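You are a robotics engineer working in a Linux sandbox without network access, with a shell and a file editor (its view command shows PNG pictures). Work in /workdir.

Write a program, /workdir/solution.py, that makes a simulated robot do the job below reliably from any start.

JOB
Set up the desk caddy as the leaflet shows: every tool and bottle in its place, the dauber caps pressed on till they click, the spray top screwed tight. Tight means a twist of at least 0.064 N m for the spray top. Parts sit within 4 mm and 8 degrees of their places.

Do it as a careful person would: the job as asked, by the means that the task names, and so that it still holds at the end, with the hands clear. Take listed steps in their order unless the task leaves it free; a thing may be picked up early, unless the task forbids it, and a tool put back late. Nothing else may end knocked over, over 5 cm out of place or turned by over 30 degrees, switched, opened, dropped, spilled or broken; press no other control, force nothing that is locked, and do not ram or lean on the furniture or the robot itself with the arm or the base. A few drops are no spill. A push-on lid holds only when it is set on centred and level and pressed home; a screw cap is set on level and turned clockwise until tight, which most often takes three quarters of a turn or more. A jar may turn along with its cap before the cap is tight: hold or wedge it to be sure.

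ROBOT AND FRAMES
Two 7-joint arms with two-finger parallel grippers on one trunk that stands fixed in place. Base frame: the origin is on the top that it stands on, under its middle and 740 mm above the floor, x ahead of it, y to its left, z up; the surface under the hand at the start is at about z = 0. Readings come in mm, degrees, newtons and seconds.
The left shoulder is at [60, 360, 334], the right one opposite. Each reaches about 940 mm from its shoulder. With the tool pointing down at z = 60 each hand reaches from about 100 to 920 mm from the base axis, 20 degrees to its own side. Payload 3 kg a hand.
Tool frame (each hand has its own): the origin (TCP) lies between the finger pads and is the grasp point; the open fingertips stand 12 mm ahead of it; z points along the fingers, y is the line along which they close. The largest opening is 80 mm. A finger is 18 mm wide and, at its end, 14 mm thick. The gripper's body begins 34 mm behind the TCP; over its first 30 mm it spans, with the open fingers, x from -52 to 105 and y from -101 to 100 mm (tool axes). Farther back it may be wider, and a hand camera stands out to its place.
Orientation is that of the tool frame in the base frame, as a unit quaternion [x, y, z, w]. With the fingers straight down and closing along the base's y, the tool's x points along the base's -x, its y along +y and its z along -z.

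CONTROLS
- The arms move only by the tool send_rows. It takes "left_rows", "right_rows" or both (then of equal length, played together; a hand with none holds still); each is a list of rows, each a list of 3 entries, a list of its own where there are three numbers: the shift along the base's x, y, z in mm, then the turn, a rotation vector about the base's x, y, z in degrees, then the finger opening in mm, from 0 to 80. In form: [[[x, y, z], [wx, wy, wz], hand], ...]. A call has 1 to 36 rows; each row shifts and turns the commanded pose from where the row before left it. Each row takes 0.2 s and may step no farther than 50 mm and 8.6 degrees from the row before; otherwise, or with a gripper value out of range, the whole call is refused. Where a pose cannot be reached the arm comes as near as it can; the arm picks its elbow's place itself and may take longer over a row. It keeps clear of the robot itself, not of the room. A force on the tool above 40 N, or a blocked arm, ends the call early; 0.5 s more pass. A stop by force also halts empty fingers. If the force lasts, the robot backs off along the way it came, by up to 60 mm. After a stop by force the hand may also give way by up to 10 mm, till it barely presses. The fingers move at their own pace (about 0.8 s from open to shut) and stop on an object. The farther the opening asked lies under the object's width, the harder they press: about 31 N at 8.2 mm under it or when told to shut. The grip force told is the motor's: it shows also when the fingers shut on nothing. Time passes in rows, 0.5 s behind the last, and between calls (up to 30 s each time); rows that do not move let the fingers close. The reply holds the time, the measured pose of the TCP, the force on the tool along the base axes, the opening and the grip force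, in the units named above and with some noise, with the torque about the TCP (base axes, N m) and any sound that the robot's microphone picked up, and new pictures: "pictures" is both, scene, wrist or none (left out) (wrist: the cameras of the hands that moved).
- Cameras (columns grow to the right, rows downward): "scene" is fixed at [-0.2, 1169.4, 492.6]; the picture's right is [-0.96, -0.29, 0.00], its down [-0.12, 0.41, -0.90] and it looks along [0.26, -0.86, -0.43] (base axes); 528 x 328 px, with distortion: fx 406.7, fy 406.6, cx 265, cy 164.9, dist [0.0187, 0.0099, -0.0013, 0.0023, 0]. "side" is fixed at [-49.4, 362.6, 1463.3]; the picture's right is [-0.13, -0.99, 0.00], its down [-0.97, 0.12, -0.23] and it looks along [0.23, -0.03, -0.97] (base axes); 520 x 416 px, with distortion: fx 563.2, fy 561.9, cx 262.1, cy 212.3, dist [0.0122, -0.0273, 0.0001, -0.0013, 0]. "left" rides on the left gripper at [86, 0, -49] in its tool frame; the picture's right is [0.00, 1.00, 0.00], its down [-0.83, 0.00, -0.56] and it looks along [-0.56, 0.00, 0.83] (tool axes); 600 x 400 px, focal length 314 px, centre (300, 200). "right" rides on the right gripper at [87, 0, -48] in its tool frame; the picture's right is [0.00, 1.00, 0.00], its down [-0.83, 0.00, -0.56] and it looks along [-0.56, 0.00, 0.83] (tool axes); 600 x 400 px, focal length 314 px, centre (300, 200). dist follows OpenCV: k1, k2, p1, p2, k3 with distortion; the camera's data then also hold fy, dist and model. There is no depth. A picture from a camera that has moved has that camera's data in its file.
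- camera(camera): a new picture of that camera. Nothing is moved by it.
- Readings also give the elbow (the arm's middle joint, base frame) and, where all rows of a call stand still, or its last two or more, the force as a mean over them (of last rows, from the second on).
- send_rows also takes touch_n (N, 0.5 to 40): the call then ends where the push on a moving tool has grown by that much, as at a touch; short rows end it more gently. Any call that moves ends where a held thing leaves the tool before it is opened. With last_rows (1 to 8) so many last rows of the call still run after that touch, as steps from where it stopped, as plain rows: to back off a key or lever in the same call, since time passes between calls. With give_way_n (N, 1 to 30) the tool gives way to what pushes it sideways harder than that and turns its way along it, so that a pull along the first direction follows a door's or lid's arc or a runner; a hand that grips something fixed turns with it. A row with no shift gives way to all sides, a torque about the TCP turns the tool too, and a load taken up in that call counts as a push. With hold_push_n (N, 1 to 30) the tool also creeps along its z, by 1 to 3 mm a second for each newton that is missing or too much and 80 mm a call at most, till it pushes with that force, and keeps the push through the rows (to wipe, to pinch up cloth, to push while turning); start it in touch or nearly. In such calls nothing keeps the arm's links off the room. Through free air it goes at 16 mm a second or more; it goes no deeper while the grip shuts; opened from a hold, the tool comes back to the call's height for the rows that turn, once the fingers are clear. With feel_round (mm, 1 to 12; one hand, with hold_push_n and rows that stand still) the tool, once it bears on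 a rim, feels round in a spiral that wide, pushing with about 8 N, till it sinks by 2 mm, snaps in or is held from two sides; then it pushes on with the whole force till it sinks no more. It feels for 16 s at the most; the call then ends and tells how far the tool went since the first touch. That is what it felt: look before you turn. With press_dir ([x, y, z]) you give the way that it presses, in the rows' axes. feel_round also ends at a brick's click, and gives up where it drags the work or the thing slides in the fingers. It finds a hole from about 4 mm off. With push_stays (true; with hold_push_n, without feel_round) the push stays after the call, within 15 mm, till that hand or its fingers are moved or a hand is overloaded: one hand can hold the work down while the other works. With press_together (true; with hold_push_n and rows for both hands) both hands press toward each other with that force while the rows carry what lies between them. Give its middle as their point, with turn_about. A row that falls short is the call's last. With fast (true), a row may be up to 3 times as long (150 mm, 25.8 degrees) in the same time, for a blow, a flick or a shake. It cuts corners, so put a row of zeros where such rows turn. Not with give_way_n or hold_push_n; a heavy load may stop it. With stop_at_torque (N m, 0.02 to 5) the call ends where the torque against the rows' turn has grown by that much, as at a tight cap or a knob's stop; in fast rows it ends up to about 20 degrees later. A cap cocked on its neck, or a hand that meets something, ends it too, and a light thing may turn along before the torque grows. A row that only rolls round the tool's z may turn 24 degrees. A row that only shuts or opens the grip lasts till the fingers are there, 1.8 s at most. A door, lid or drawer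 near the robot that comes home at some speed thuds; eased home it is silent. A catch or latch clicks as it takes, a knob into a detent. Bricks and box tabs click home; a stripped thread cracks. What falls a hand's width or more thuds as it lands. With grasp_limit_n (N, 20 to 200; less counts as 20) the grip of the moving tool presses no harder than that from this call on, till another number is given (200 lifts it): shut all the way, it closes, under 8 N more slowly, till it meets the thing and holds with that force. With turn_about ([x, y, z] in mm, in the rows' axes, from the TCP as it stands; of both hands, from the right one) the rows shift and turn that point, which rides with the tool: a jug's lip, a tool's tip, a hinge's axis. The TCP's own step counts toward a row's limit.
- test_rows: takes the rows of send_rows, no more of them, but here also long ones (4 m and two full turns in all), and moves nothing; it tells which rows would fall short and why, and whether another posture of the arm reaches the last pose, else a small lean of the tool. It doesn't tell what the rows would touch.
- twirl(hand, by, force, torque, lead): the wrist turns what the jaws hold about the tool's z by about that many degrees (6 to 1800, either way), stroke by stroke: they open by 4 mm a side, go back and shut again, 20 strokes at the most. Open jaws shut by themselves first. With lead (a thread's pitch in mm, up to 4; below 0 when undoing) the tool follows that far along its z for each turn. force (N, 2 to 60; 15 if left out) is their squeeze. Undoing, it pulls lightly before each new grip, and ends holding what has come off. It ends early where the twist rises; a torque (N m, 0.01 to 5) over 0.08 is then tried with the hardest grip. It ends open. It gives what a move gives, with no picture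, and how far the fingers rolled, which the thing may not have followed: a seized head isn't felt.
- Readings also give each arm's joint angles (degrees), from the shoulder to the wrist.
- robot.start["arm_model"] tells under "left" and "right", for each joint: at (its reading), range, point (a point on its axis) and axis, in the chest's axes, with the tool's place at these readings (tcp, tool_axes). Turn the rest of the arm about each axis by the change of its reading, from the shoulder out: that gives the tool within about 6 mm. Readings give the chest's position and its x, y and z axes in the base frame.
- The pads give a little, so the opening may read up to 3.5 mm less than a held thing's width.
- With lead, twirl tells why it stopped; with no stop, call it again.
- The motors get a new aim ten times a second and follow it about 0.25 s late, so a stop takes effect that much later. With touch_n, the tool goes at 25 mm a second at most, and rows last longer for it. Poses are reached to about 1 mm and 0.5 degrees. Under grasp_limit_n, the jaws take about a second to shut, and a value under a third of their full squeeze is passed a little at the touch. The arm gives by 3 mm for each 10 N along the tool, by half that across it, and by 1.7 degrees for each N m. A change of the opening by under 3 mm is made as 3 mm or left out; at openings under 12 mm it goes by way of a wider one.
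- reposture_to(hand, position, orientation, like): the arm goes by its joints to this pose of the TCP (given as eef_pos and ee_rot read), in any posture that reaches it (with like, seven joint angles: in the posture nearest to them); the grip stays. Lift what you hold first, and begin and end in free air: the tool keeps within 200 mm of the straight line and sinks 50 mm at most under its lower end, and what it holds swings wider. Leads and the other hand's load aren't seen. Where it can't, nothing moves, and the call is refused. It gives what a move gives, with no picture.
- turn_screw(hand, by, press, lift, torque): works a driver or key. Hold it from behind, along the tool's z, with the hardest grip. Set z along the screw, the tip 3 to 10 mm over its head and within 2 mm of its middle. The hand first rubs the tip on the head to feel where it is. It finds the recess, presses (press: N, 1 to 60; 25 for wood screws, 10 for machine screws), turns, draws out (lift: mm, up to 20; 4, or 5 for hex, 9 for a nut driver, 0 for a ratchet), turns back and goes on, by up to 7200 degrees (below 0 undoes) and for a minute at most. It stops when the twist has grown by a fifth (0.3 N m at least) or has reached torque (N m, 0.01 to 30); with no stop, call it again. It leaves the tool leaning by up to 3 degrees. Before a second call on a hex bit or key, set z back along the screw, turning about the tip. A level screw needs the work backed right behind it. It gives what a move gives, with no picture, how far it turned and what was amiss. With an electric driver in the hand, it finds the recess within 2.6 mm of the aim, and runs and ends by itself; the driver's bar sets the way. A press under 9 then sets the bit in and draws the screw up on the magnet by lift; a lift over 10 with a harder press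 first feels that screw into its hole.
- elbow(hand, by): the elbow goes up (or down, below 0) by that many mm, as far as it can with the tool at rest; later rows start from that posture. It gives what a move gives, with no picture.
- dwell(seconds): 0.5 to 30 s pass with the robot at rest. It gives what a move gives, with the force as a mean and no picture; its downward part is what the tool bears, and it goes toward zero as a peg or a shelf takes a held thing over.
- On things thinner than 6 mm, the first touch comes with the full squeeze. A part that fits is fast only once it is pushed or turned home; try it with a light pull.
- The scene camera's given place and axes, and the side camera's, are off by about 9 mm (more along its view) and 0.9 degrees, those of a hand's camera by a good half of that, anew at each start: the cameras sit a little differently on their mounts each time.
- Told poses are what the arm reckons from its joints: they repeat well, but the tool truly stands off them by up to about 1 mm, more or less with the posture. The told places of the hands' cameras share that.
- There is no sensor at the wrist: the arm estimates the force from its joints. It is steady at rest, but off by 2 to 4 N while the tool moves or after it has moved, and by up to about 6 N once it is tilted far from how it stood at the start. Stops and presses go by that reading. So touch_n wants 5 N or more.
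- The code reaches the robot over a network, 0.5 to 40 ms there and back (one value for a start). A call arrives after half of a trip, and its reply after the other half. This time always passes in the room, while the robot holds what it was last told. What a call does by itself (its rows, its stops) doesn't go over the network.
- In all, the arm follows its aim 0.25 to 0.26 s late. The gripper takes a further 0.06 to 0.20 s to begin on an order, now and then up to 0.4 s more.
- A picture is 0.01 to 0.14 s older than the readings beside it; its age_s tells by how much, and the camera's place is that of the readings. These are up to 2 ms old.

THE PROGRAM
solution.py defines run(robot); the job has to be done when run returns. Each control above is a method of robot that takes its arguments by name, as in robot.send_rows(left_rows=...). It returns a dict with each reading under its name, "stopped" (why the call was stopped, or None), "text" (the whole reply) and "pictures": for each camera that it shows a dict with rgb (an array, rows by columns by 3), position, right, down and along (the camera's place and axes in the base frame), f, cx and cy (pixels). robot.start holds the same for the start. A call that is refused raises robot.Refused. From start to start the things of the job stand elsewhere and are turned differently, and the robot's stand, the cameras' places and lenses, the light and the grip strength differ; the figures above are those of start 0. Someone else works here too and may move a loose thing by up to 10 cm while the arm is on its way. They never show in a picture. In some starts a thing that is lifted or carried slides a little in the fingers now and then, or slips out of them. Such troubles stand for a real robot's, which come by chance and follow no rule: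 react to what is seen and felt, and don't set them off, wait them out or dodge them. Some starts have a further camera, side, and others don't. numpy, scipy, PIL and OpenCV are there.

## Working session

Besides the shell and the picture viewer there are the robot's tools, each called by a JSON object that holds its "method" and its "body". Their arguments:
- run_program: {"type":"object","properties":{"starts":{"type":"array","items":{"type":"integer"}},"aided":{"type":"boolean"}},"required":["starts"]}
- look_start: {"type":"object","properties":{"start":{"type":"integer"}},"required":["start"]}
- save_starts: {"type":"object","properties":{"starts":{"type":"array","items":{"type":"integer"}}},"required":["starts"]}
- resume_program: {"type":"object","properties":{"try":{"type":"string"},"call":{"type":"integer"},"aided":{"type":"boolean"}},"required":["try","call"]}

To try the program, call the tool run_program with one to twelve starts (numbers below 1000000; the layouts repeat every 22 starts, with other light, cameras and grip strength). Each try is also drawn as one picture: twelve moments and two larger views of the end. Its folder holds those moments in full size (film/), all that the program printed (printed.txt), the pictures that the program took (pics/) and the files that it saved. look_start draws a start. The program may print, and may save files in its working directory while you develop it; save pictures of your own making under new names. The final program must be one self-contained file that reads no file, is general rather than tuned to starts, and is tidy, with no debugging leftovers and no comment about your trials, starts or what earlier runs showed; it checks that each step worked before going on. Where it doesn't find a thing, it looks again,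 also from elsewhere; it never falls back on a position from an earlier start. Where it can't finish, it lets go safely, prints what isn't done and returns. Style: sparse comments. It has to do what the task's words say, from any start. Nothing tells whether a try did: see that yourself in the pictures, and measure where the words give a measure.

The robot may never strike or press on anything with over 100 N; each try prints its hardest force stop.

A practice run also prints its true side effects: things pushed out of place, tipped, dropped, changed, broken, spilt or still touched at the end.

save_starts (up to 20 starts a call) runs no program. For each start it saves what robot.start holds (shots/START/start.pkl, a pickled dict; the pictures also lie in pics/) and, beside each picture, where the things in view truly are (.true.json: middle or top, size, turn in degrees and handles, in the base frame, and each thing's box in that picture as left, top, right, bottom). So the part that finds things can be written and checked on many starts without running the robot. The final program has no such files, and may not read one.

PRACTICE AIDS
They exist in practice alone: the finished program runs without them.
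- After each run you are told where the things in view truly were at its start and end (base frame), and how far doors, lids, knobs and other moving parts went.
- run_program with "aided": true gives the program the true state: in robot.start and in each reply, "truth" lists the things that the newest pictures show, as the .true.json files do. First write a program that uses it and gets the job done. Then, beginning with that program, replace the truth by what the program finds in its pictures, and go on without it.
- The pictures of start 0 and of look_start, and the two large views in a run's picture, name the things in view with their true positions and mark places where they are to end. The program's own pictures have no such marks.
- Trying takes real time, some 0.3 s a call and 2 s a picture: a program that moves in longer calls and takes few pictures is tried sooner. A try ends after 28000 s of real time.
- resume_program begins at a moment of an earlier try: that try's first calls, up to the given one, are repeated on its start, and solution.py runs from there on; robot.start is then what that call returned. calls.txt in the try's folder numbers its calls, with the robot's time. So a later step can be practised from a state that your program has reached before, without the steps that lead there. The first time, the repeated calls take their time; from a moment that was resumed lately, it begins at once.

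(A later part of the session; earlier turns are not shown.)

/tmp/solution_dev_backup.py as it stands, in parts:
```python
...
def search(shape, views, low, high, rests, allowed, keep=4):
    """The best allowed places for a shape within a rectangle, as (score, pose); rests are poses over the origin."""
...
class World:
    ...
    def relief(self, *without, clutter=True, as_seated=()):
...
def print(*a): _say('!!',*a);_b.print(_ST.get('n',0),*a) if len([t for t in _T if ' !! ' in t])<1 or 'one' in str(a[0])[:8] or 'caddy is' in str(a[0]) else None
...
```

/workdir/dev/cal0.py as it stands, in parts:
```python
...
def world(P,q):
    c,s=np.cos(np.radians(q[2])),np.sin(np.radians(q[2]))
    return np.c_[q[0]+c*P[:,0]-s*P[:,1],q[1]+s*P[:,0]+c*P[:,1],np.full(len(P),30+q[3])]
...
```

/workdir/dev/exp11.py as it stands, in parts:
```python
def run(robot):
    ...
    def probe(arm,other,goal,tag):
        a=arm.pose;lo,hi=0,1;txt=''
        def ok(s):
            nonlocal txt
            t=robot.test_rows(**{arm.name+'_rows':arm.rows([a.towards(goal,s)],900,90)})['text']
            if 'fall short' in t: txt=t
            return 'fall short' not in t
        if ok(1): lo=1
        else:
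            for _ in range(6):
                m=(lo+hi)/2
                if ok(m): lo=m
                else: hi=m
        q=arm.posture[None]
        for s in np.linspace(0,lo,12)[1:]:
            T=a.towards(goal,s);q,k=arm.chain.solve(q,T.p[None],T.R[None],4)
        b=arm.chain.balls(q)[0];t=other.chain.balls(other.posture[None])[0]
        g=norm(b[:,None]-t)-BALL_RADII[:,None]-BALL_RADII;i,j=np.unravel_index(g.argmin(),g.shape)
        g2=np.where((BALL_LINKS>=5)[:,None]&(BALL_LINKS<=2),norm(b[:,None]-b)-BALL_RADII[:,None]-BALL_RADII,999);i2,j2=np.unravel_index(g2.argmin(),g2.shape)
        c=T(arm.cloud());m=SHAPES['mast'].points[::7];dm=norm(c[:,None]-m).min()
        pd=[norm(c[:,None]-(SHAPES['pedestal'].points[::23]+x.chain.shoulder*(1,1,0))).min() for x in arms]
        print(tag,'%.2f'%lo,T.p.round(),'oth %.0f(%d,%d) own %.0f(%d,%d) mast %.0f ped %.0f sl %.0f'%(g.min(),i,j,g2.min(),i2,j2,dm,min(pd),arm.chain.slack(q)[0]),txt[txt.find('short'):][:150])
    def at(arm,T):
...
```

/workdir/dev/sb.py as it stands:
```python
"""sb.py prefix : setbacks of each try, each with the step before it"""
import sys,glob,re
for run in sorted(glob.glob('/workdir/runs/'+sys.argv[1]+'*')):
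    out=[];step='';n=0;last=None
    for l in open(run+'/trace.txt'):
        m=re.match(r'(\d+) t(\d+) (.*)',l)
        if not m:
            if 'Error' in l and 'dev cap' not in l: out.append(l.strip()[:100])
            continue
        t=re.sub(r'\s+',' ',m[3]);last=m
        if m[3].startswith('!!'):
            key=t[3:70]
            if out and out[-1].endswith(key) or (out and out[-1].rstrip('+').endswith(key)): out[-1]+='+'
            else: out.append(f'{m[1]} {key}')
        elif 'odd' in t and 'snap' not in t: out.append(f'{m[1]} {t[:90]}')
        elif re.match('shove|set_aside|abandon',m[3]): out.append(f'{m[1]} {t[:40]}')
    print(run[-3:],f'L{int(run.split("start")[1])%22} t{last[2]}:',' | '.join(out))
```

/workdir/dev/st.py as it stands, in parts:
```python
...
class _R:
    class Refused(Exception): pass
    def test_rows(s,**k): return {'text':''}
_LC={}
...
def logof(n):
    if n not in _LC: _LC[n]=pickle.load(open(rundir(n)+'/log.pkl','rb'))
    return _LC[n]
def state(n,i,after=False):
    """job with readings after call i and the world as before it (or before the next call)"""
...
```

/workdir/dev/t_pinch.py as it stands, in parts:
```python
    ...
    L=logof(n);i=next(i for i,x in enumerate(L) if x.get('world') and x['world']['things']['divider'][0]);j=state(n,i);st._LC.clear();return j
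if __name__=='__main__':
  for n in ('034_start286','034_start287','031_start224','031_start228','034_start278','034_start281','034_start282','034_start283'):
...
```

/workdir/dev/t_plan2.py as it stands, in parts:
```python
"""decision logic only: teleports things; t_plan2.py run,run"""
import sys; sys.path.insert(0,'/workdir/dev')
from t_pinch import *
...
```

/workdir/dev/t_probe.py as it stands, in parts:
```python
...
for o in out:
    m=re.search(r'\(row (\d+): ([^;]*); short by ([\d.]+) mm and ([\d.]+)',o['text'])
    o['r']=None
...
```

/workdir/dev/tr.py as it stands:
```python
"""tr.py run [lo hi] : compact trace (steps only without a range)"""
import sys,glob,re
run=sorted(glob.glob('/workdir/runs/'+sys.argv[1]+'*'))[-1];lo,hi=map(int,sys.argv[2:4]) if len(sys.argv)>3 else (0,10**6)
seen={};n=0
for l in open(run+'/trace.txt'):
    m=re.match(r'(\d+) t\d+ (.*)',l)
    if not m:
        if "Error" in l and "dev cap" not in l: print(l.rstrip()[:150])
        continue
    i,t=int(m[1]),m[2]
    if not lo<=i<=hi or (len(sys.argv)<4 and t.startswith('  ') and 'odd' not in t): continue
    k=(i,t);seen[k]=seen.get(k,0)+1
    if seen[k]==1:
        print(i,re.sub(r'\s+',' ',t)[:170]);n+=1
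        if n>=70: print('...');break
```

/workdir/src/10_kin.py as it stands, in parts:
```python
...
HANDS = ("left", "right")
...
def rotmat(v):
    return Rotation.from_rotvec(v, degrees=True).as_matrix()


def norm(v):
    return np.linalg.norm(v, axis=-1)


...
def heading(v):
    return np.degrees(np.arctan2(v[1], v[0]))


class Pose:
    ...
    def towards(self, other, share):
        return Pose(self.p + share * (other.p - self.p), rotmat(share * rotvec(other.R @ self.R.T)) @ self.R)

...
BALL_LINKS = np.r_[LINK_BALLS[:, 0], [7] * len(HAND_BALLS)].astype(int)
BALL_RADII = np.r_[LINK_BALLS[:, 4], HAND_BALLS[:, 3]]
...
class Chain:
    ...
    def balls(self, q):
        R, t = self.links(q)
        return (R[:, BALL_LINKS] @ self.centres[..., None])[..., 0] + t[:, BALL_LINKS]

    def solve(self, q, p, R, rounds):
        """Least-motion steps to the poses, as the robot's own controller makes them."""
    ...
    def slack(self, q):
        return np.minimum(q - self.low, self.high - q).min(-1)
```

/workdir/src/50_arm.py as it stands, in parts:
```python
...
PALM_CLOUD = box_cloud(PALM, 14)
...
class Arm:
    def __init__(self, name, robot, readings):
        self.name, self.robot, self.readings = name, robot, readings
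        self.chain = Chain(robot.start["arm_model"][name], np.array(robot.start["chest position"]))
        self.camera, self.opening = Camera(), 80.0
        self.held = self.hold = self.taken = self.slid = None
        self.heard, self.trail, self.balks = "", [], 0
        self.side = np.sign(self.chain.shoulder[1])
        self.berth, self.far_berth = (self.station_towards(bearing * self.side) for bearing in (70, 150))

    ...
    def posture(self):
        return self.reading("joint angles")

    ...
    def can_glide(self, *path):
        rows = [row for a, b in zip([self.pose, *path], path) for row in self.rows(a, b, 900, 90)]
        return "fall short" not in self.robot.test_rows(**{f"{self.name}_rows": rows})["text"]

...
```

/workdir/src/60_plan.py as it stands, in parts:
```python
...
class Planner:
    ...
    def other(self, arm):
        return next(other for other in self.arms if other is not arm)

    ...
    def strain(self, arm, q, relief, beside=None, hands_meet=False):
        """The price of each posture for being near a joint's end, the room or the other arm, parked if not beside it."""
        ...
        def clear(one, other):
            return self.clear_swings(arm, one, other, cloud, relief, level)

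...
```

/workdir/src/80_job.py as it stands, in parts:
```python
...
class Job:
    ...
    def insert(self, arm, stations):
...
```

```bash
cd /workdir && python dev/sb.py 036 | cut -c1-1000
```

```text
290 L4 t1643: 63 set_aside spray top | 63 set_aside dome brush | 79 dome brush: it slipped out of the right hand | 142 set_aside third cap | 142 set_aside mister | 208 teal dauber: the left hand finds no way there+ | 700 mop brush: it slipped out of the left hand | 714 mop brush: it isn't where it was | 788  odd {'left hand out of reach, approached as far as the arm can': 'row 3 (row 3: joint 1,  | 789 creaser: the left hand shut to 0 mm, not 18 | 790 creaser: the left hand finds no way there+ | 792 shove creaser left [28. 28. 0.] | 792 creaser: the left hand finds no way there | 793 shove creaser left [20. 35. 0.] | 793 creaser: the left hand finds no way there | 794 shove creaser left [-28. -28. 0.] | 794 creaser: the left hand finds no way there | 794 shove creaser left [-28. -28. 0.] | 794 creaser: the left hand finds no way there | 794 shove creaser left [-28. -28. 0.] | 794 creaser: the left hand finds no way there | 794 shove creaser left [-28. -28. 0.] | 794 creaser: the left h
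294 L8 t1342: 62 set_aside spray top | 68 abandon spray top | 192 pink dauber: the left hand finds no way there | 702 The caddy is set up.
296 L10 t1828: 117 black dauber: it won't go in+++ | 184 black dauber: it has shifted in the fingers | 234 first cap: the right hand finds no way there | 286 second cap: it won't go in | 839 ruler: the left hand finds no way there | 875 ruler: the left hand met something | 906 ruler: the right hand finds no way there | 906 ruler: there is nowhere to put it+++++ | 906 abandon ruler
297 L11 t1466: 126 first cap: it isn't where it was | 191 second cap: the right hand finds no way there | 758 The caddy is set up.
299 L13 t1588: 99 black dauber: it slipped out of the left hand | 203  odd {'heard': 'thud'} | 203 third cap: it slipped out of the left hand | 224 third cap: it won't go in++++++ | 266 abandon third cap | 562 cup: the cup is nowhere to be seen | 585 creaser: the hands can't meet | 723 third cap: it won't go in+++
300 L14 t1934: 60 set_aside spray top | 79 abandon spray top | 87  odd {'heard': 'thud'} | 247 spritz bottle: it slipped out of the right hand | 258 shove spritz bottle left [-39. 10. 0.] | 294 spritz bottle: the right hand finds no way there | 294 shove spritz bottle left [ 39. -10. 0.] | 394 mister: it slipped out of the right hand | 530 spray top: the spray top is nowhere to be seen | 682 creaser: the hands can't meet | 811 spray top: no hand gets at it+ | 839 Not done: spray top
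301 L15 t1764: 182 third cap: the left hand finds no way there | 226 third cap: the right hand finds no way there | 226 third cap: no hand gets at it | 271 spray top: it slipped out of the right hand | 293 spray top: it isn't where it was | 685 creaser: it has shifted in the fingers | 828 third cap: the left hand finds no way there | 848 third cap: the right hand finds no way there | 848 third cap: no hand gets at it | 864 third cap: the left hand finds no way there | 884 third cap: the right hand finds no way there | 884 third cap: no hand gets at it | 899 Not done: third cap
303 L17 t1430: 63 set_aside spray top | 75 abandon spray top | 709 The caddy is set up.
304 L18 t1322: 63 set_aside spray top | 73 abandon spray top | 651 The caddy is set up.
305 L19 t1054: 63 set_aside spray top | 72 abandon spray top | 326  odd {'heard': 'thud'} | 326 spray top: it slipped out of the left hand | 483 dome brush: the left hand finds no way there++++++++++++++ | 509 cup: the left hand finds no way there++++++++++++++ | 509 creaser: the left hand finds no way there | 509 shove creaser left [10. 39. 0.] | 509 creaser: the left hand finds no way there | 509 shove creaser left [10. 39. 0.] | 509 creaser: the left hand finds no way there | 509 shove creaser left [10. 39. 0.] | 509 creaser: the left hand finds no way there | 509 shove creaser left [10. 39. 0.] | 509 creaser: the left hand finds no way there | 509 shove creaser left [10. 39. 0.] | 509 creaser: the left hand finds no way there | 509 shove creaser left [ 0. 40. 0.] | 509 creaser: the left hand finds no way there | 509 shove creaser left [ 0. 40. 0.] | 509 creaser: the left hand finds no way there | 509 shove creaser left [ 0. 40. 0.] | 509 creaser: the left hand finds no way there | 
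308 L0 t2092: 203 third cap: the left hand finds no way there | 203 third cap: no hand gets at it | 677 ruler: the right hand finds no way there++++ | 856 ruler: there is nowhere to put it++++ | 856 abandon ruler | 896 third cap: the left hand finds no way there | 896 third cap: no hand gets at it+
309 L1 t258: 60 set_aside first cap | 89 first cap: the left hand finds no way there | 143 first cap: the right hand finds no way there | 143 set_aside dome brush | 159 dome brush: the left hand finds no way there++++++++++++++ | 159 abandon dome brush
```

```bash
cd /workdir && python dev/tr.py 036_start309 60 165 | grep -v find\  | cut -c1-190 | head -90
```

```text
60  calibrate [[0.1, 3.2, -13.0, -0.1, -0.2, -0.0], [1.0, -0.7, 8.7, 0.2, -0.1, -0.4]][304.7 309.5 -0. ] y-91.4 t0
60 set_aside first cap
60 take first cap left s20 b-15 y0 c20.5 at [182.6 311.5 0. ] y0.0 t0
65  test row 2, 3, 4 (row 2: the arm would meet the robot's body; short by 15.0 mm and 
66  test row 14, 16, 17 (row 14: the arm would meet the robot's body; short by 11.0 mm 
67  test row 14, 16, 17 (row 14: the arm would meet the robot's body; short by 7.0 mm a
68  test row 14, 16, 17 (row 14: the arm would meet the robot's body; short by 11.0 mm 
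73  test row 2, 3, 4 (row 2: the arm would meet the robot's body; short by 15.0 mm and 
74  test row 14 (row 14: the arm would meet the robot's body; short by 11.0 mm and 2.0 
75  test row 14 (row 14: the arm would meet the robot's body; short by 6.0 mm and 1.0 d
76  test row 14 (row 14: the arm would meet the robot's body; short by 11.0 mm and 2.0 
81  test row 2, 3, 4 (row 2: the arm would meet the robot's body; short by 16.0 mm and 
82  test row 14 (row 14: the arm would meet the robot's body; short by 14.0 mm and 3.0 
83  test row 14, 16, 17 (row 14: the arm would meet the robot's body; short by 7.0 mm a
84  test row 14 (row 14: the arm would meet the robot's body; short by 14.0 mm and 3.0 
89  test row 2, 3, 4 (row 2: the arm would meet the robot's body; short by 16.0 mm and 
89 !! first cap: the left hand finds no way there
89 take first cap right s20 b-15 y0 c25.5 at [182.6 311.5 0. ] y0.0 t0
95  travel left [204. 754. 380.] c0.0 q[-69, -24, -1, 137, 0, 68, 0]
100 refused reposture_to it found no way there; nothing moved
102 refused reposture_to it found no way there; nothing moved
104 refused reposture_to it found no way there; nothing moved
106 refused reposture_to it found no way there; nothing moved
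107  test row 14 (row 14: the arm would meet the robot's body; short by 6.0 mm and 0.0 d
108  test row 14 (row 14: the arm would meet the robot's body; short by 4.0 mm and 0.0 d
109  test row 14, 15, 16, 17 (row 14: the arm would meet the robot's body; short by 5.0 
113 refused reposture_to it found no way there; nothing moved
115 refused reposture_to it found no way there; nothing moved
117 refused reposture_to it found no way there; nothing moved
119 refused reposture_to it found no way there; nothing moved
120  test row 14 (row 14: the arm would meet the robot's body; short by 3.0 mm and 0.0 d
124 refused reposture_to it found no way there; nothing moved
126 refused reposture_to it found no way there; nothing moved
128 refused reposture_to it found no way there; nothing moved
130 refused reposture_to it found no way there; nothing moved
131  test row 13, 14 (row 13: the arm would meet the robot's body; short by 7.0 mm and 1
132  test row 14 (row 14: the arm would meet the robot's body; short by 5.0 mm and 0.0 d
133  test row 14, 15, 16, 17 (row 14: the arm would meet the robot's body; short by 4.0 
137 refused reposture_to it found no way there; nothing moved
139 refused reposture_to it found no way there; nothing moved
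141 refused reposture_to it found no way there; nothing moved
143 refused reposture_to it found no way there; nothing moved
143 !! first cap: the right hand finds no way there
143 set_aside dome brush
143 take dome brush left s38 b-15 y0 c8.0 at [134.8 231.1 0. ] y-0.0 t0
149  travel right [ 204. -754. 380.] c0.0 q[-68, -24, -2, 136, -1, 68, 0]
155  travel left [134. 233. 77.] c7.3 q[111, 25, -68, 165, -132, -30, -50]
156  sight dome brush [ 0.9 -2.3 0. ] -0.0 0.36
...
```

```bash
cd /workdir && export OMP_NUM_THREADS=1 && cat > dev/t_tests.py <<'EOF'
"""t_tests.py run lo hi: the failing test_rows, with my gaps at the first failing row's end"""
import sys,re; sys.path.insert(0,'/workdir/dev')
from st import *
np.set_printoptions(suppress=True,precision=0,linewidth=200)
def gaps(j,a,q):
    b=a.chain.balls(q[None])[0];o=j.planner.other(a);ob=o.chain.balls(o.posture[None])[0]
    G=norm(b[:,None]-b)-BALL_RADII[:,None]-BALL_RADII;G[~((BALL_LINKS>=5)[:,None]&(BALL_LINKS<=2))]=999
    H=norm(b[:,None]-ob)-BALL_RADII[:,None]-BALL_RADII;H[BALL_LINKS<3]=999
    f=lambda G:'%.0f(%d,%d)'%(G.min(),*np.unravel_index(G.argmin(),G.shape))
    return f'self {f(G)} other {f(H)} slack {a.chain.slack(q):.0f} strain {j.planner.strain(a,q[None],j.world.relief(a.held),o.posture)[0]:.1f}'
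if __name__=='__main__':
  n=sys.argv[1];L=logof(n)
  for i in range(int(sys.argv[2]),min(len(L),int(sys.argv[3])+1)):
    r=L[i];k=r['call'][1]
    if r['call'][0]=='test_rows' and 'fall short' in r['text']:
        j=state(n,i);h=list(k)[0][:-5];a=j.arms[HANDS.index(h)];pose=a.pose;q=a.posture[None];bad=int(re.search(r'\(row (\d+):',r['text'])[1])
        for kk,row in enumerate(k[h+'_rows'],1):
            nxt=Pose(pose.p+row[0],rotmat(np.array(row[1],float))@pose.R);N=max(1,int(max(norm(np.array(row[0]))/20,norm(np.array(row[1]))/5)))
            for s in range(1,N+1): x=pose.towards(nxt,s/N);q,ok=a.chain.solve(q,x.p[None],x.R[None],4)
            pose=nxt
            if kk==bad: break
        print(i,h,f'row {bad}/{len(k[h+"_rows"])}',re.search(r'\(row \d+: ([^;]*; short by [\d.]+)',r['text'])[1][14:],pose.p,q[0],ok[0],gaps(j,a,q[0]))
    elif 'refused' in r and r['call'][0]=='reposture_to':
        j=state(n,i);a=j.arms[HANDS.index(k['hand'])];print(i,'refused',a.posture,'->',np.array(k['like']),np.array(k['position']),gaps(j,a,np.array(k['like'])))
EOF
python dev/t_tests.py 036_start309 65 120; python - <<'EOF'
import sys; sys.path.insert(0,'/workdir/dev')
from t_tests import *
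j=state('036_start309',159);a=j.arms[0];print(a.pose.p,a.posture,gaps(j,a,a.posture))
EOF
python dev/t_tests.py 036_start308 170 203 | head -8;python dev/t_tests.py 036_start301 160 226 | cut -c1-220 | head -24
```

```text
65 left row 2/4 meet the robot's body; short by 15.0 [190. 311.  40.] [  48.   25.  -49.  167. -122.  -21.  -60.] True self 21(33,3) other 408(13,11) slack 7 strain 8.9
66 left row 14/17 meet the robot's body; short by 11.0 [190. 311.  72.] [  63.   21.  -61.  166. -135.  -26.  -44.] True self 24(33,3) other 391(13,11) slack 7 strain 8.3
67 left row 14/17 meet the robot's body; short by 7.0 [189. 310.  72.] [  75.   25.  -68.  166. -132.  -28.  -57.] True self 23(33,3) other 353(13,11) slack 5 strain 8.9
68 left row 14/17 meet the robot's body; short by 11.0 [190. 311.  72.] [  63.   21.  -61.  166. -135.  -26.  -44.] True self 24(33,3) other 391(13,11) slack 7 strain 8.3
73 left row 2/4 meet the robot's body; short by 15.0 [190. 311.  40.] [  46.   24.  -47.  167. -124.  -21.  -57.] True self 21(33,3) other 413(13,11) slack 7 strain 9.0
74 left row 14/17 meet the robot's body; short by 11.0 [190. 311.  72.] [  60.   20.  -58.  166. -138.  -26.  -41.] True self 24(33,3) other 397(13,11) slack 7 strain 8.3
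75 left row 14/17 meet the robot's body; short by 6.0 [189. 310.  72.] [  72.   23.  -65.  166. -135.  -27.  -53.] True self 23(33,3) other 361(13,11) slack 6 strain 8.9
76 left row 14/17 meet the robot's body; short by 11.0 [190. 311.  72.] [  60.   20.  -58.  166. -138.  -26.  -41.] True self 24(33,3) other 397(13,11) slack 7 strain 8.3
81 left row 2/4 meet the robot's body; short by 16.0 [190. 311.  40.] [  46.   24.  -47.  167. -123.  -21.  -58.] True self 21(33,3) other 411(13,11) slack 7 strain 9.0
82 left row 14/17 meet the robot's body; short by 14.0 [190. 311.  72.] [  62.   20.  -61.  166. -136.  -26.  -43.] True self 24(33,3) other 392(13,11) slack 7 strain 8.3
83 left row 14/17 meet the robot's body; short by 7.0 [189. 310.  72.] [  74.   25.  -67.  166. -133.  -28.  -56.] True self 23(33,3) other 355(13,11) slack 5 strain 8.9
84 left row 14/17 meet the robot's body; short by 14.0 [190. 311.  72.] [  62.   20.  -61.  166. -136.  -26.  -43.] True self 24(33,3) other 392(13,11) slack 7 strain 8.3
89 left row 2/4 meet the robot's body; short by 16.0 [190. 311.  40.] [  47.   24.  -48.  167. -123.  -21.  -59.] True self 21(33,3) other 410(13,11) slack 7 strain 8.9
100 refused [-11.   1.  42. 121.  -9.  59. -56.] -> [ 25.  35.  55. 114. -18.  50. -92.] [172. 223. 170.] self 205(16,9) other 20(28,6) slack 60 strain 14.0
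102 refused [  8.  18.  48. 118. -13.  54. -75.] -> [ 25.  35.  55. 114. -18.  50. -92.] [172. 223. 170.] self 205(16,9) other 20(28,6) slack 60 strain 14.0
104 refused [ 15.  27.  52. 116. -16.  52. -83.] -> [ 25.  35.  55. 114. -18.  50. -92.] [172. 223. 170.] self 205(16,9) other 20(28,6) slack 60 strain 14.0
106 refused [ 19.  31.  54. 115. -18.  51. -87.] -> [ 25.  35.  55. 114. -18.  50. -92.] [172. 223. 170.] self 205(16,9) other 20(28,6) slack 60 strain 14.0
107 right row 14/17 meet the robot's body; short by 6.0 [189. 310.  75.] [ 41.  54.  42.  94. -25.  45. -77.] True self 233(16,9) other 22(20,6) slack 45 strain 13.7
108 right row 14/17 meet the robot's body; short by 4.0 [189. 310.  66.] [ 41.  55.  42.  94. -26.  44. -77.] True self 233(16,9) other 22(33,3) slack 44 strain 13.6
109 right row 14/17 meet the robot's body; short by 5.0 [189. 310.  79.] [ 40.  53.  43.  95. -26.  45. -77.] True self 233(16,9) other 21(23,6) slack 46 strain 13.8
113 refused [  9.   6.  53. 103.  -5.  71. -89.] -> [ 25.  35.  55. 114. -18.  50. -92.] [172. 223. 170.] self 205(16,9) other 20(28,6) slack 60 strain 14.0
115 refused [ 17.  21.  54. 109. -12.  60. -91.] -> [ 25.  35.  55. 114. -18.  50. -92.] [172. 223. 170.] self 205(16,9) other 20(28,6) slack 60 strain 14.0
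117 refused [ 22.  28.  54. 111. -15.  55. -92.] -> [ 25.  35.  55. 114. -18.  50. -92.] [172. 223. 170.] self 205(16,9) other 20(28,6) slack 60 strain 14.0
119 refused [ 24.  31.  54. 113. -16.  52. -93.] -> [ 25.  35.  55. 114. -18.  50. -92.] [172. 223. 170.] self 205(16,9) other 20(28,6) slack 60 strain 14.0
120 right row 14/17 meet the robot's body; short by 3.0 [189. 310.  66.] [ 43.  53.  39.  94. -23.  44. -78.] True self 233(16,9) other 22(33,3) slack 46 strain 13.6
[136. 229.  78.] [ 106.   22.  -62.  163. -138.  -28.  -43.] self 37(33,3) other 318(14,11) slack 4 strain 6.2
188 left row 2/4 meet the robot's body; short by 24.0 [165. 446.  40.] [  12.   28.  -59.  167. -125.  -19.  -86.] True self 20(33,3) other 514(10,10) slack 7 strain 10.2
193 left row 2/4 meet the robot's body; short by 10.0 [162. 450.  80.] [   6.   20.  -65.  166. -139.  -27.  -41.] True self 24(33,3) other 523(10,10) slack 6 strain 8.8
198 left row 2/4 meet the robot's body; short by 7.0 [162. 450.  80.] [   3.   18.  -62.  166. -142.  -26.  -37.] True self 24(33,3) other 526(10,10) slack 7 strain 8.8
203 left row 2/4 meet the robot's body; short by 11.0 [162. 450.  80.] [   4.   19.  -63.  166. -141.  -27.  -39.] True self 24(33,3) other 525(10,10) slack 6 strain 8.8
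193 right row 2/4 meet the robot's body; short by 23.0 [161. 272.  39.] [ 60.  42.  21. 116.  15.   9. -60.] True self 202(16,9) other 26(33,3) slack 42 strain 13.1
194 right row 14/17 meet the robot's body; short by 7.0 [161. 272.  79.] [ 59.  36.  22. 118.  15.  12. -59.] True self 198(16,9) other 30(33,3) slack 45 strain 12.5
195 right row 16/17 meet the robot's body; short by 52.0 [161. 272.  39.] [ 61.  41.  20. 116.  17.   9. -62.] True self 202(16,9) other 26(33,3) slack 42 strain 13.0
196 right row 16/17 meet the robot's body; short by 53.0 [161. 272.  39.] [ 61.  41.  20. 116.  19.   9. -64.] True self 202(16,9) other 26(33,3) slack 42 strain 13.0
197 right row 14/17 meet the robot's body; short by 7.0 [161. 272.  79.] [ 59.  36.  22. 118.  15.  12. -59.] True self 198(16,9) other 30(33,3) slack 45 strain 12.5
198 right row 16/17 meet the robot's body; short by 52.0 [161. 272.  39.] [ 61.  41.  20. 116.  17.   9. -62.] True self 202(16,9) other 26(33,3) slack 42 strain 13.0
199 right row 16/17 meet the robot's body; short by 53.0 [161. 272.  39.] [ 61.  41.  20. 116.  19.   9. -64.] True self 202(16,9) other 26(33,3) slack 42 strain 13.0
204 right row 2/4 meet the robot's body; short by 40.0 [161. 272.  39.] [ 60.  41.  21. 116.  16.   9. -62.] True self 202(16,9) other 26(33,3) slack 42 strain 13.1
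205 right row 13/17 meet the robot's body; short by 3.0 [160. 265.  79.] [ 59.  35.  22. 119.  17.  12. -61.] True self 196(16,9) other 34(33,3) slack 45 strain 12.0
206 right row 16/17 meet the robot's body; short by 53.0 [161. 272.  39.] [ 62.  41.  19. 116.  20.   9. -64.] True self 202(16,9) other 26(33,3) slack 42 strain 13.0
207 right row 16/17 meet the robot's body; short by 53.0 [161. 272.  39.] [ 63.  41.  19. 115.  22.  10. -66.] True self 203(16,9) other 26(33,3) slack 43 strain 13.0
208 right row 13/17 meet the robot's body; short by 3.0 [160. 265.  79.] [ 59.  35.  22. 119.  17.  12. -61.] True self 196(16,9) other 34(33,3) slack 45 strain 12.0
209 right row 16/17 meet the robot's body; short by 53.0 [161. 272.  39.] [ 62.  41.  19. 116.  20.   9. -64.] True self 202(16,9) other 26(33,3) slack 42 strain 13.0
210 right row 16/17 meet the robot's body; short by 53.0 [161. 272.  39.] [ 63.  41.  19. 115.  22.  10. -66.] True self 203(16,9) other 26(33,3) slack 43 strain 13.0
215 right row 2/4 meet the robot's body; short by 37.0 [161. 272.  39.] [ 60.  41.  21. 116.  16.   9. -62.] True self 202(16,9) other 26(33,3) slack 42 strain 13.1
216 right row 14/17 meet the robot's body; short by 7.0 [161. 272.  79.] [ 60.  36.  21. 118.  16.  13. -60.] True self 199(16,9) other 30(33,3) slack 46 strain 12.5
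217 right row 16/17 meet the robot's body; short by 52.0 [161. 272.  39.] [ 62.  41.  19. 116.  20.   9. -64.] True self 202(16,9) other 26(33,3) slack 42 strain 13.0
218 right row 16/17 meet the robot's body; short by 53.0 [161. 272.  39.] [ 63.  41.  19. 115.  22.  10. -66.] True self 203(16,9) other 26(33,3) slack 43 strain 13.0
219 right row 14/17 meet the robot's body; short by 7.0 [161. 272.  79.] [ 60.  36.  21. 118.  16.  13. -60.] True self 199(16,9) other 30(33,3) slack 46 strain 12.5
220 right row 16/17 meet the robot's body; short by 52.0 [161. 272.  39.] [ 62.  41.  19. 116.  20.   9. -64.] True self 202(16,9) other 26(33,3) slack 42 strain 13.0
221 right row 16/17 meet the robot's body; short by 53.0 [161. 272.  39.] [ 63.  41.  19. 115.  22.  10. -66.] True self 203(16,9) other 26(33,3) slack 43 strain 13.0
226 right row 2/4 meet the robot's body; short by 38.0 [161. 272.  39.] [ 60.  41.  21. 116.  16.   9. -61.] True self 202(16,9) other 26(33,3) slack 42 strain 13.1
```

```bash
cd /workdir && export OMP_NUM_THREADS=1 && cat > dev/t_keep.py <<'EOF'
import sys,re; sys.path.insert(0,'/workdir/dev')
from st import *
import st
np.set_printoptions(suppress=True,precision=0,linewidth=200)
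rows=[]
for run in sorted(glob.glob('/workdir/runs/03[46]*')):
  n=run.split('/')[-1];L=logof(n);rd={}
  for i,r in enumerate(L):
    if i and r['call'][0]=='test_rows':
        k=r['call'][1];h=list(k)[0][:-5];pose=Pose(rd[h+'_eef_pos'],Rotation.from_quat(rd[h+'_ee_rot']).as_matrix())
        m=re.search(r'\(row (\d+): ([^;]*); short by ([\d.]+) mm and ([\d.]+)',r['text']);bad=int(m[1]) if m else 999
        for kk,row in enumerate(k[h+'_rows'],1):
            prev,pose=pose,Pose(pose.p+row[0],rotmat(np.array(row[1],float))@pose.R)
            if pose.p[2]<130 and not r['world']['arms'][h][2]:
              for S in ((60,360),(60,-360)):
                c=pose(PALM_CLOUD);d=norm(c[:,:2]-S);b=d.argmin()
                if d[b]<125 and (kk<bad or 'body' in m[2]): rows.append((n[-3:],i,h[0],kk==bad,float(m[3]) if kk==bad else 0,round(d[b]),round(heading(c[b,:2]-S)),round(c[b,2]),PALM_CLOUD[b].round(),(pose.p-prev.p).round()))
            if kk==bad: break
    rd.update({k:v for k,v in r.items() if k!='pictures'})
  st._LC.clear()
seen=set()
for r in sorted(rows,key=lambda r:(r[3],r[5])):
    key=(r[0],r[3],r[5]//2,r[6]//5,r[7]//15)
    if key not in seen and (r[3] and r[5]>96 or not r[3] and r[5]<112): seen.add(key);print(*r)
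EOF
python dev/t_keep.py | head -90
```

```text
294 162 l False 0 90 32 198 [ -32. -102.  -75.] [  4. -25.   0.]
294 162 l False 0 91 17 198 [ -32. -102.  -75.] [ 10. -25.   0.]
284 528 l False 0 93 23 133 [  32.  102. -105.] [-138.  -58. -182.]
284 528 l False 0 93 23 102 [  32.  102. -105.] [  0.   0. -32.]
308 891 l False 0 93 44 134 [-52. -18. -42.] [ -12. -200.  -90.]
296 396 r False 0 96 -60 161 [-32. 102. -75.] [ 0.  0. -7.]
296 586 r False 0 96 -59 227 [ -32.  102. -105.] [0. 0. 0.]
282 289 l False 0 97 12 189 [ -32. -102. -105.] [0. 0. 0.]
290 198 l False 0 97 -27 152 [-52.  18. -42.] [-193.  -53.  -72.]
297 601 l False 0 97 -59 98 [  21. -102.  -34.] [-141.   52. -181.]
297 606 l False 0 97 -59 67 [  21. -102.  -34.] [  0.   0. -32.]
286 220 l False 0 98 31 110 [-52. -18. -42.] [0. 0. 0.]
286 399 l False 0 98 29 110 [-52. -18. -42.] [0. 0. 0.]
301 195 r False 0 98 -45 181 [-52.  18. -42.] [-22.   7.   0.]
286 189 l False 0 99 33 145 [-52. -18. -42.] [ -8. -11.   0.]
294 162 l False 0 99 45 197 [ -32. -102.  -75.] [ -1. -25.   0.]
300 65 l False 0 99 -1 100 [-52. -18. -42.] [-198.   28. -194.]
286 273 l False 0 100 27 110 [-52. -18. -42.] [ -53. -193. -114.]
286 273 l False 0 100 27 70 [-52. -18. -42.] [  0.   0. -40.]
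287 66 l False 0 101 -27 149 [-52. -18. -42.] [-7. 15.  0.]
276 168 l False 0 102 35 176 [111.  16. -64.] [-195.  -45.  -72.]
276 168 l False 0 102 35 141 [111.  16. -64.] [  0.   0. -35.]
290 213 l False 0 102 -28 201 [ 99. -16. -46.] [ -61.   35. -142.]
290 213 l False 0 102 -28 168 [ 99. -16. -46.] [  0.   0. -32.]
300 73 l False 0 102 -17 125 [-52.  18. -42.] [-10.  13.   0.]
300 74 l False 0 102 -17 101 [-52.  18. -42.] [  0.   0. -23.]
300 74 l False 0 102 -17 75 [-52.  18. -42.] [  0.   0. -26.]
309 131 r False 0 102 -22 139 [-52. -18. -42.] [0. 7. 0.]
280 568 l False 0 103 6 130 [  32.  102. -105.] [ -96. -175. -305.]
280 568 l False 0 103 6 98 [  32.  102. -105.] [  0.   0. -32.]
287 67 l False 0 103 -21 132 [-52. -18. -42.] [-7. 15.  0.]
287 268 l False 0 103 1 150 [-52. -18. -42.] [ 0.  0. 40.]
301 194 r False 0 103 -48 138 [-52.  18. -42.] [ 1.  7. -3.]
285 179 r False 0 104 78 142 [ 99. -16. -46.] [-165. -113. -200.]
285 179 r False 0 104 78 122 [ 99. -16. -46.] [  0.   0. -20.]
287 288 l False 0 104 -17 119 [-52.  18. -42.] [-11.  13.  -7.]
297 196 r False 0 104 118 79 [ 21. 102. -34.] [-179.  -90. -200.]
297 196 r False 0 104 118 59 [ 21. 102. -34.] [  0.   0. -20.]
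300 324 r False 0 104 -102 121 [ -7. 102. -34.] [   0.    0. -359.]
300 324 r False 0 104 -102 84 [ -7. 102. -34.] [  0.   0. -37.]
309 107 r False 0 104 -18 129 [-52. -18. -42.] [-4.  9.  0.]
281 201 l False 0 105 -35 96 [-52.  18. -42.] [ -33.  197. -128.]
281 201 l False 0 105 -35 76 [-52.  18. -42.] [  0.   0. -20.]
309 66 l False 0 105 -12 124 [-52. -18. -42.] [-15.  -7.   0.]
309 131 r False 0 105 -26 139 [-52. -18. -42.] [0. 7. 0.]
287 262 l False 0 106 3 110 [-52. -18. -42.] [-149.   13. -184.]
287 262 l False 0 106 3 70 [-52. -18. -42.] [  0.   0. -40.]
287 315 l False 0 106 -37 111 [-52. -18. -42.] [0. 0. 0.]
297 168 r False 0 106 63 124 [-52.  18. -42.] [-15.  -7.   0.]
303 164 l False 0 106 -35 93 [-52.  18. -42.] [ -34.  197. -131.]
303 164 l False 0 106 -35 72 [-52.  18. -42.] [  0.   0. -21.]
303 311 r False 0 106 -12 190 [ -32. -102. -105.] [-0.  0. -7.]
287 128 l False 0 107 -56 131 [-52. -18. -42.] [-193.   52.  -93.]
287 128 l False 0 107 -56 92 [-52. -18. -42.] [  0.   0. -39.]
300 71 l False 0 107 -8 121 [-52. -18. -42.] [-10.  13.   0.]
301 194 r False 0 107 -51 141 [-52.  18. -42.] [  1.   7. -22.]
301 216 r False 0 107 -51 161 [-52.  18. -42.] [  1.   7. -32.]
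309 154 l False 0 107 -56 131 [-52. -18. -42.] [-193.   51.  -93.]
309 154 l False 0 107 -56 92 [-52. -18. -42.] [  0.   0. -39.]
280 304 r False 0 108 -65 219 [ -32. -102. -105.] [ 0.  0. 39.]
285 163 r False 0 108 81 143 [-52. -18. -42.] [ -2. -12.   0.]
286 189 l False 0 108 35 142 [-52. -18. -42.] [ -8. -11.   0.]
286 214 l False 0 108 22 110 [-52. -18. -42.] [-135.  -65. -114.]
286 214 l False 0 108 22 70 [-52. -18. -42.] [  0.   0. -40.]
287 825 r False 0 108 -15 191 [  32. -102. -105.] [ 0.  0. -7.]
301 205 r False 0 108 -51 161 [-52.  18. -42.] [  1.   7. -32.]
303 309 r False 0 108 -8 191 [  32. -102. -105.] [-0.  0. -7.]
303 315 r False 0 108 -5 194 [ -32. -102. -105.] [-0.  0. -4.]
309 67 l False 0 108 -14 124 [-52.  -6. -42.] [-15.  -7.   0.]
309 131 r False 0 108 -30 139 [-52. -18. -42.] [  0.   7. -10.]
276 300 l False 0 109 67 208 [ -32.  102. -105.] [ 3.  3. 11.]
287 448 l False 0 109 -39 110 [-52. -18. -42.] [-123.   85. -114.]
287 448 l False 0 109 -39 70 [-52. -18. -42.] [  0.   0. -40.]
287 827 r False 0 109 -20 191 [ -32. -102. -105.] [ 0. -0. -7.]
297 166 r False 0 109 58 122 [-52.  18. -42.] [-15.  -7.   0.]
304 297 l False 0 109 -23 195 [ -32.  102. -105.] [-0. -0. -7.]
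304 300 l False 0 109 -12 195 [  32.  102. -105.] [-1.  0. -7.]
287 329 l False 0 110 -40 110 [-52. -18. -42.] [-122.   87. -114.]
287 329 l False 0 110 -40 70 [-52. -18. -42.] [  0.   0. -40.]
303 310 r False 0 111 -13 190 [  -6. -102. -105.] [-0.  0. -7.]
304 299 l False 0 111 -27 195 [  32.  102. -105.] [-1. -0. -7.]
309 107 r False 0 111 -22 129 [-52. -18. -42.] [-4.  9. -1.]
285 163 r True 7.0 97 80 144 [-52. -18. -42.] [ -2. -12.   0.]
285 169 r True 10.0 97 80 93 [-52. -18. -42.] [-163. -115. -131.]
290 193 l True 62.0 97 -32 152 [-52. -18. -42.] [-193.  -53.  -72.]
290 198 l True 42.0 97 -27 109 [-52.  18. -42.] [  0.   0. -43.]
297 160 r True 12.0 97 73 136 [-52. -18. -42.] [-181.  -86.  -88.]
297 601 l True 12.0 97 -59 67 [  21. -102.  -34.] [  0.   0. -32.]
285 162 r True 7.0 98 84 93 [-52.  18. -42.] [ -27. -148. -131.]
297 165 r True 12.0 98 64 96 [-52.  18. -42.] [-181.  -84. -128.]
```

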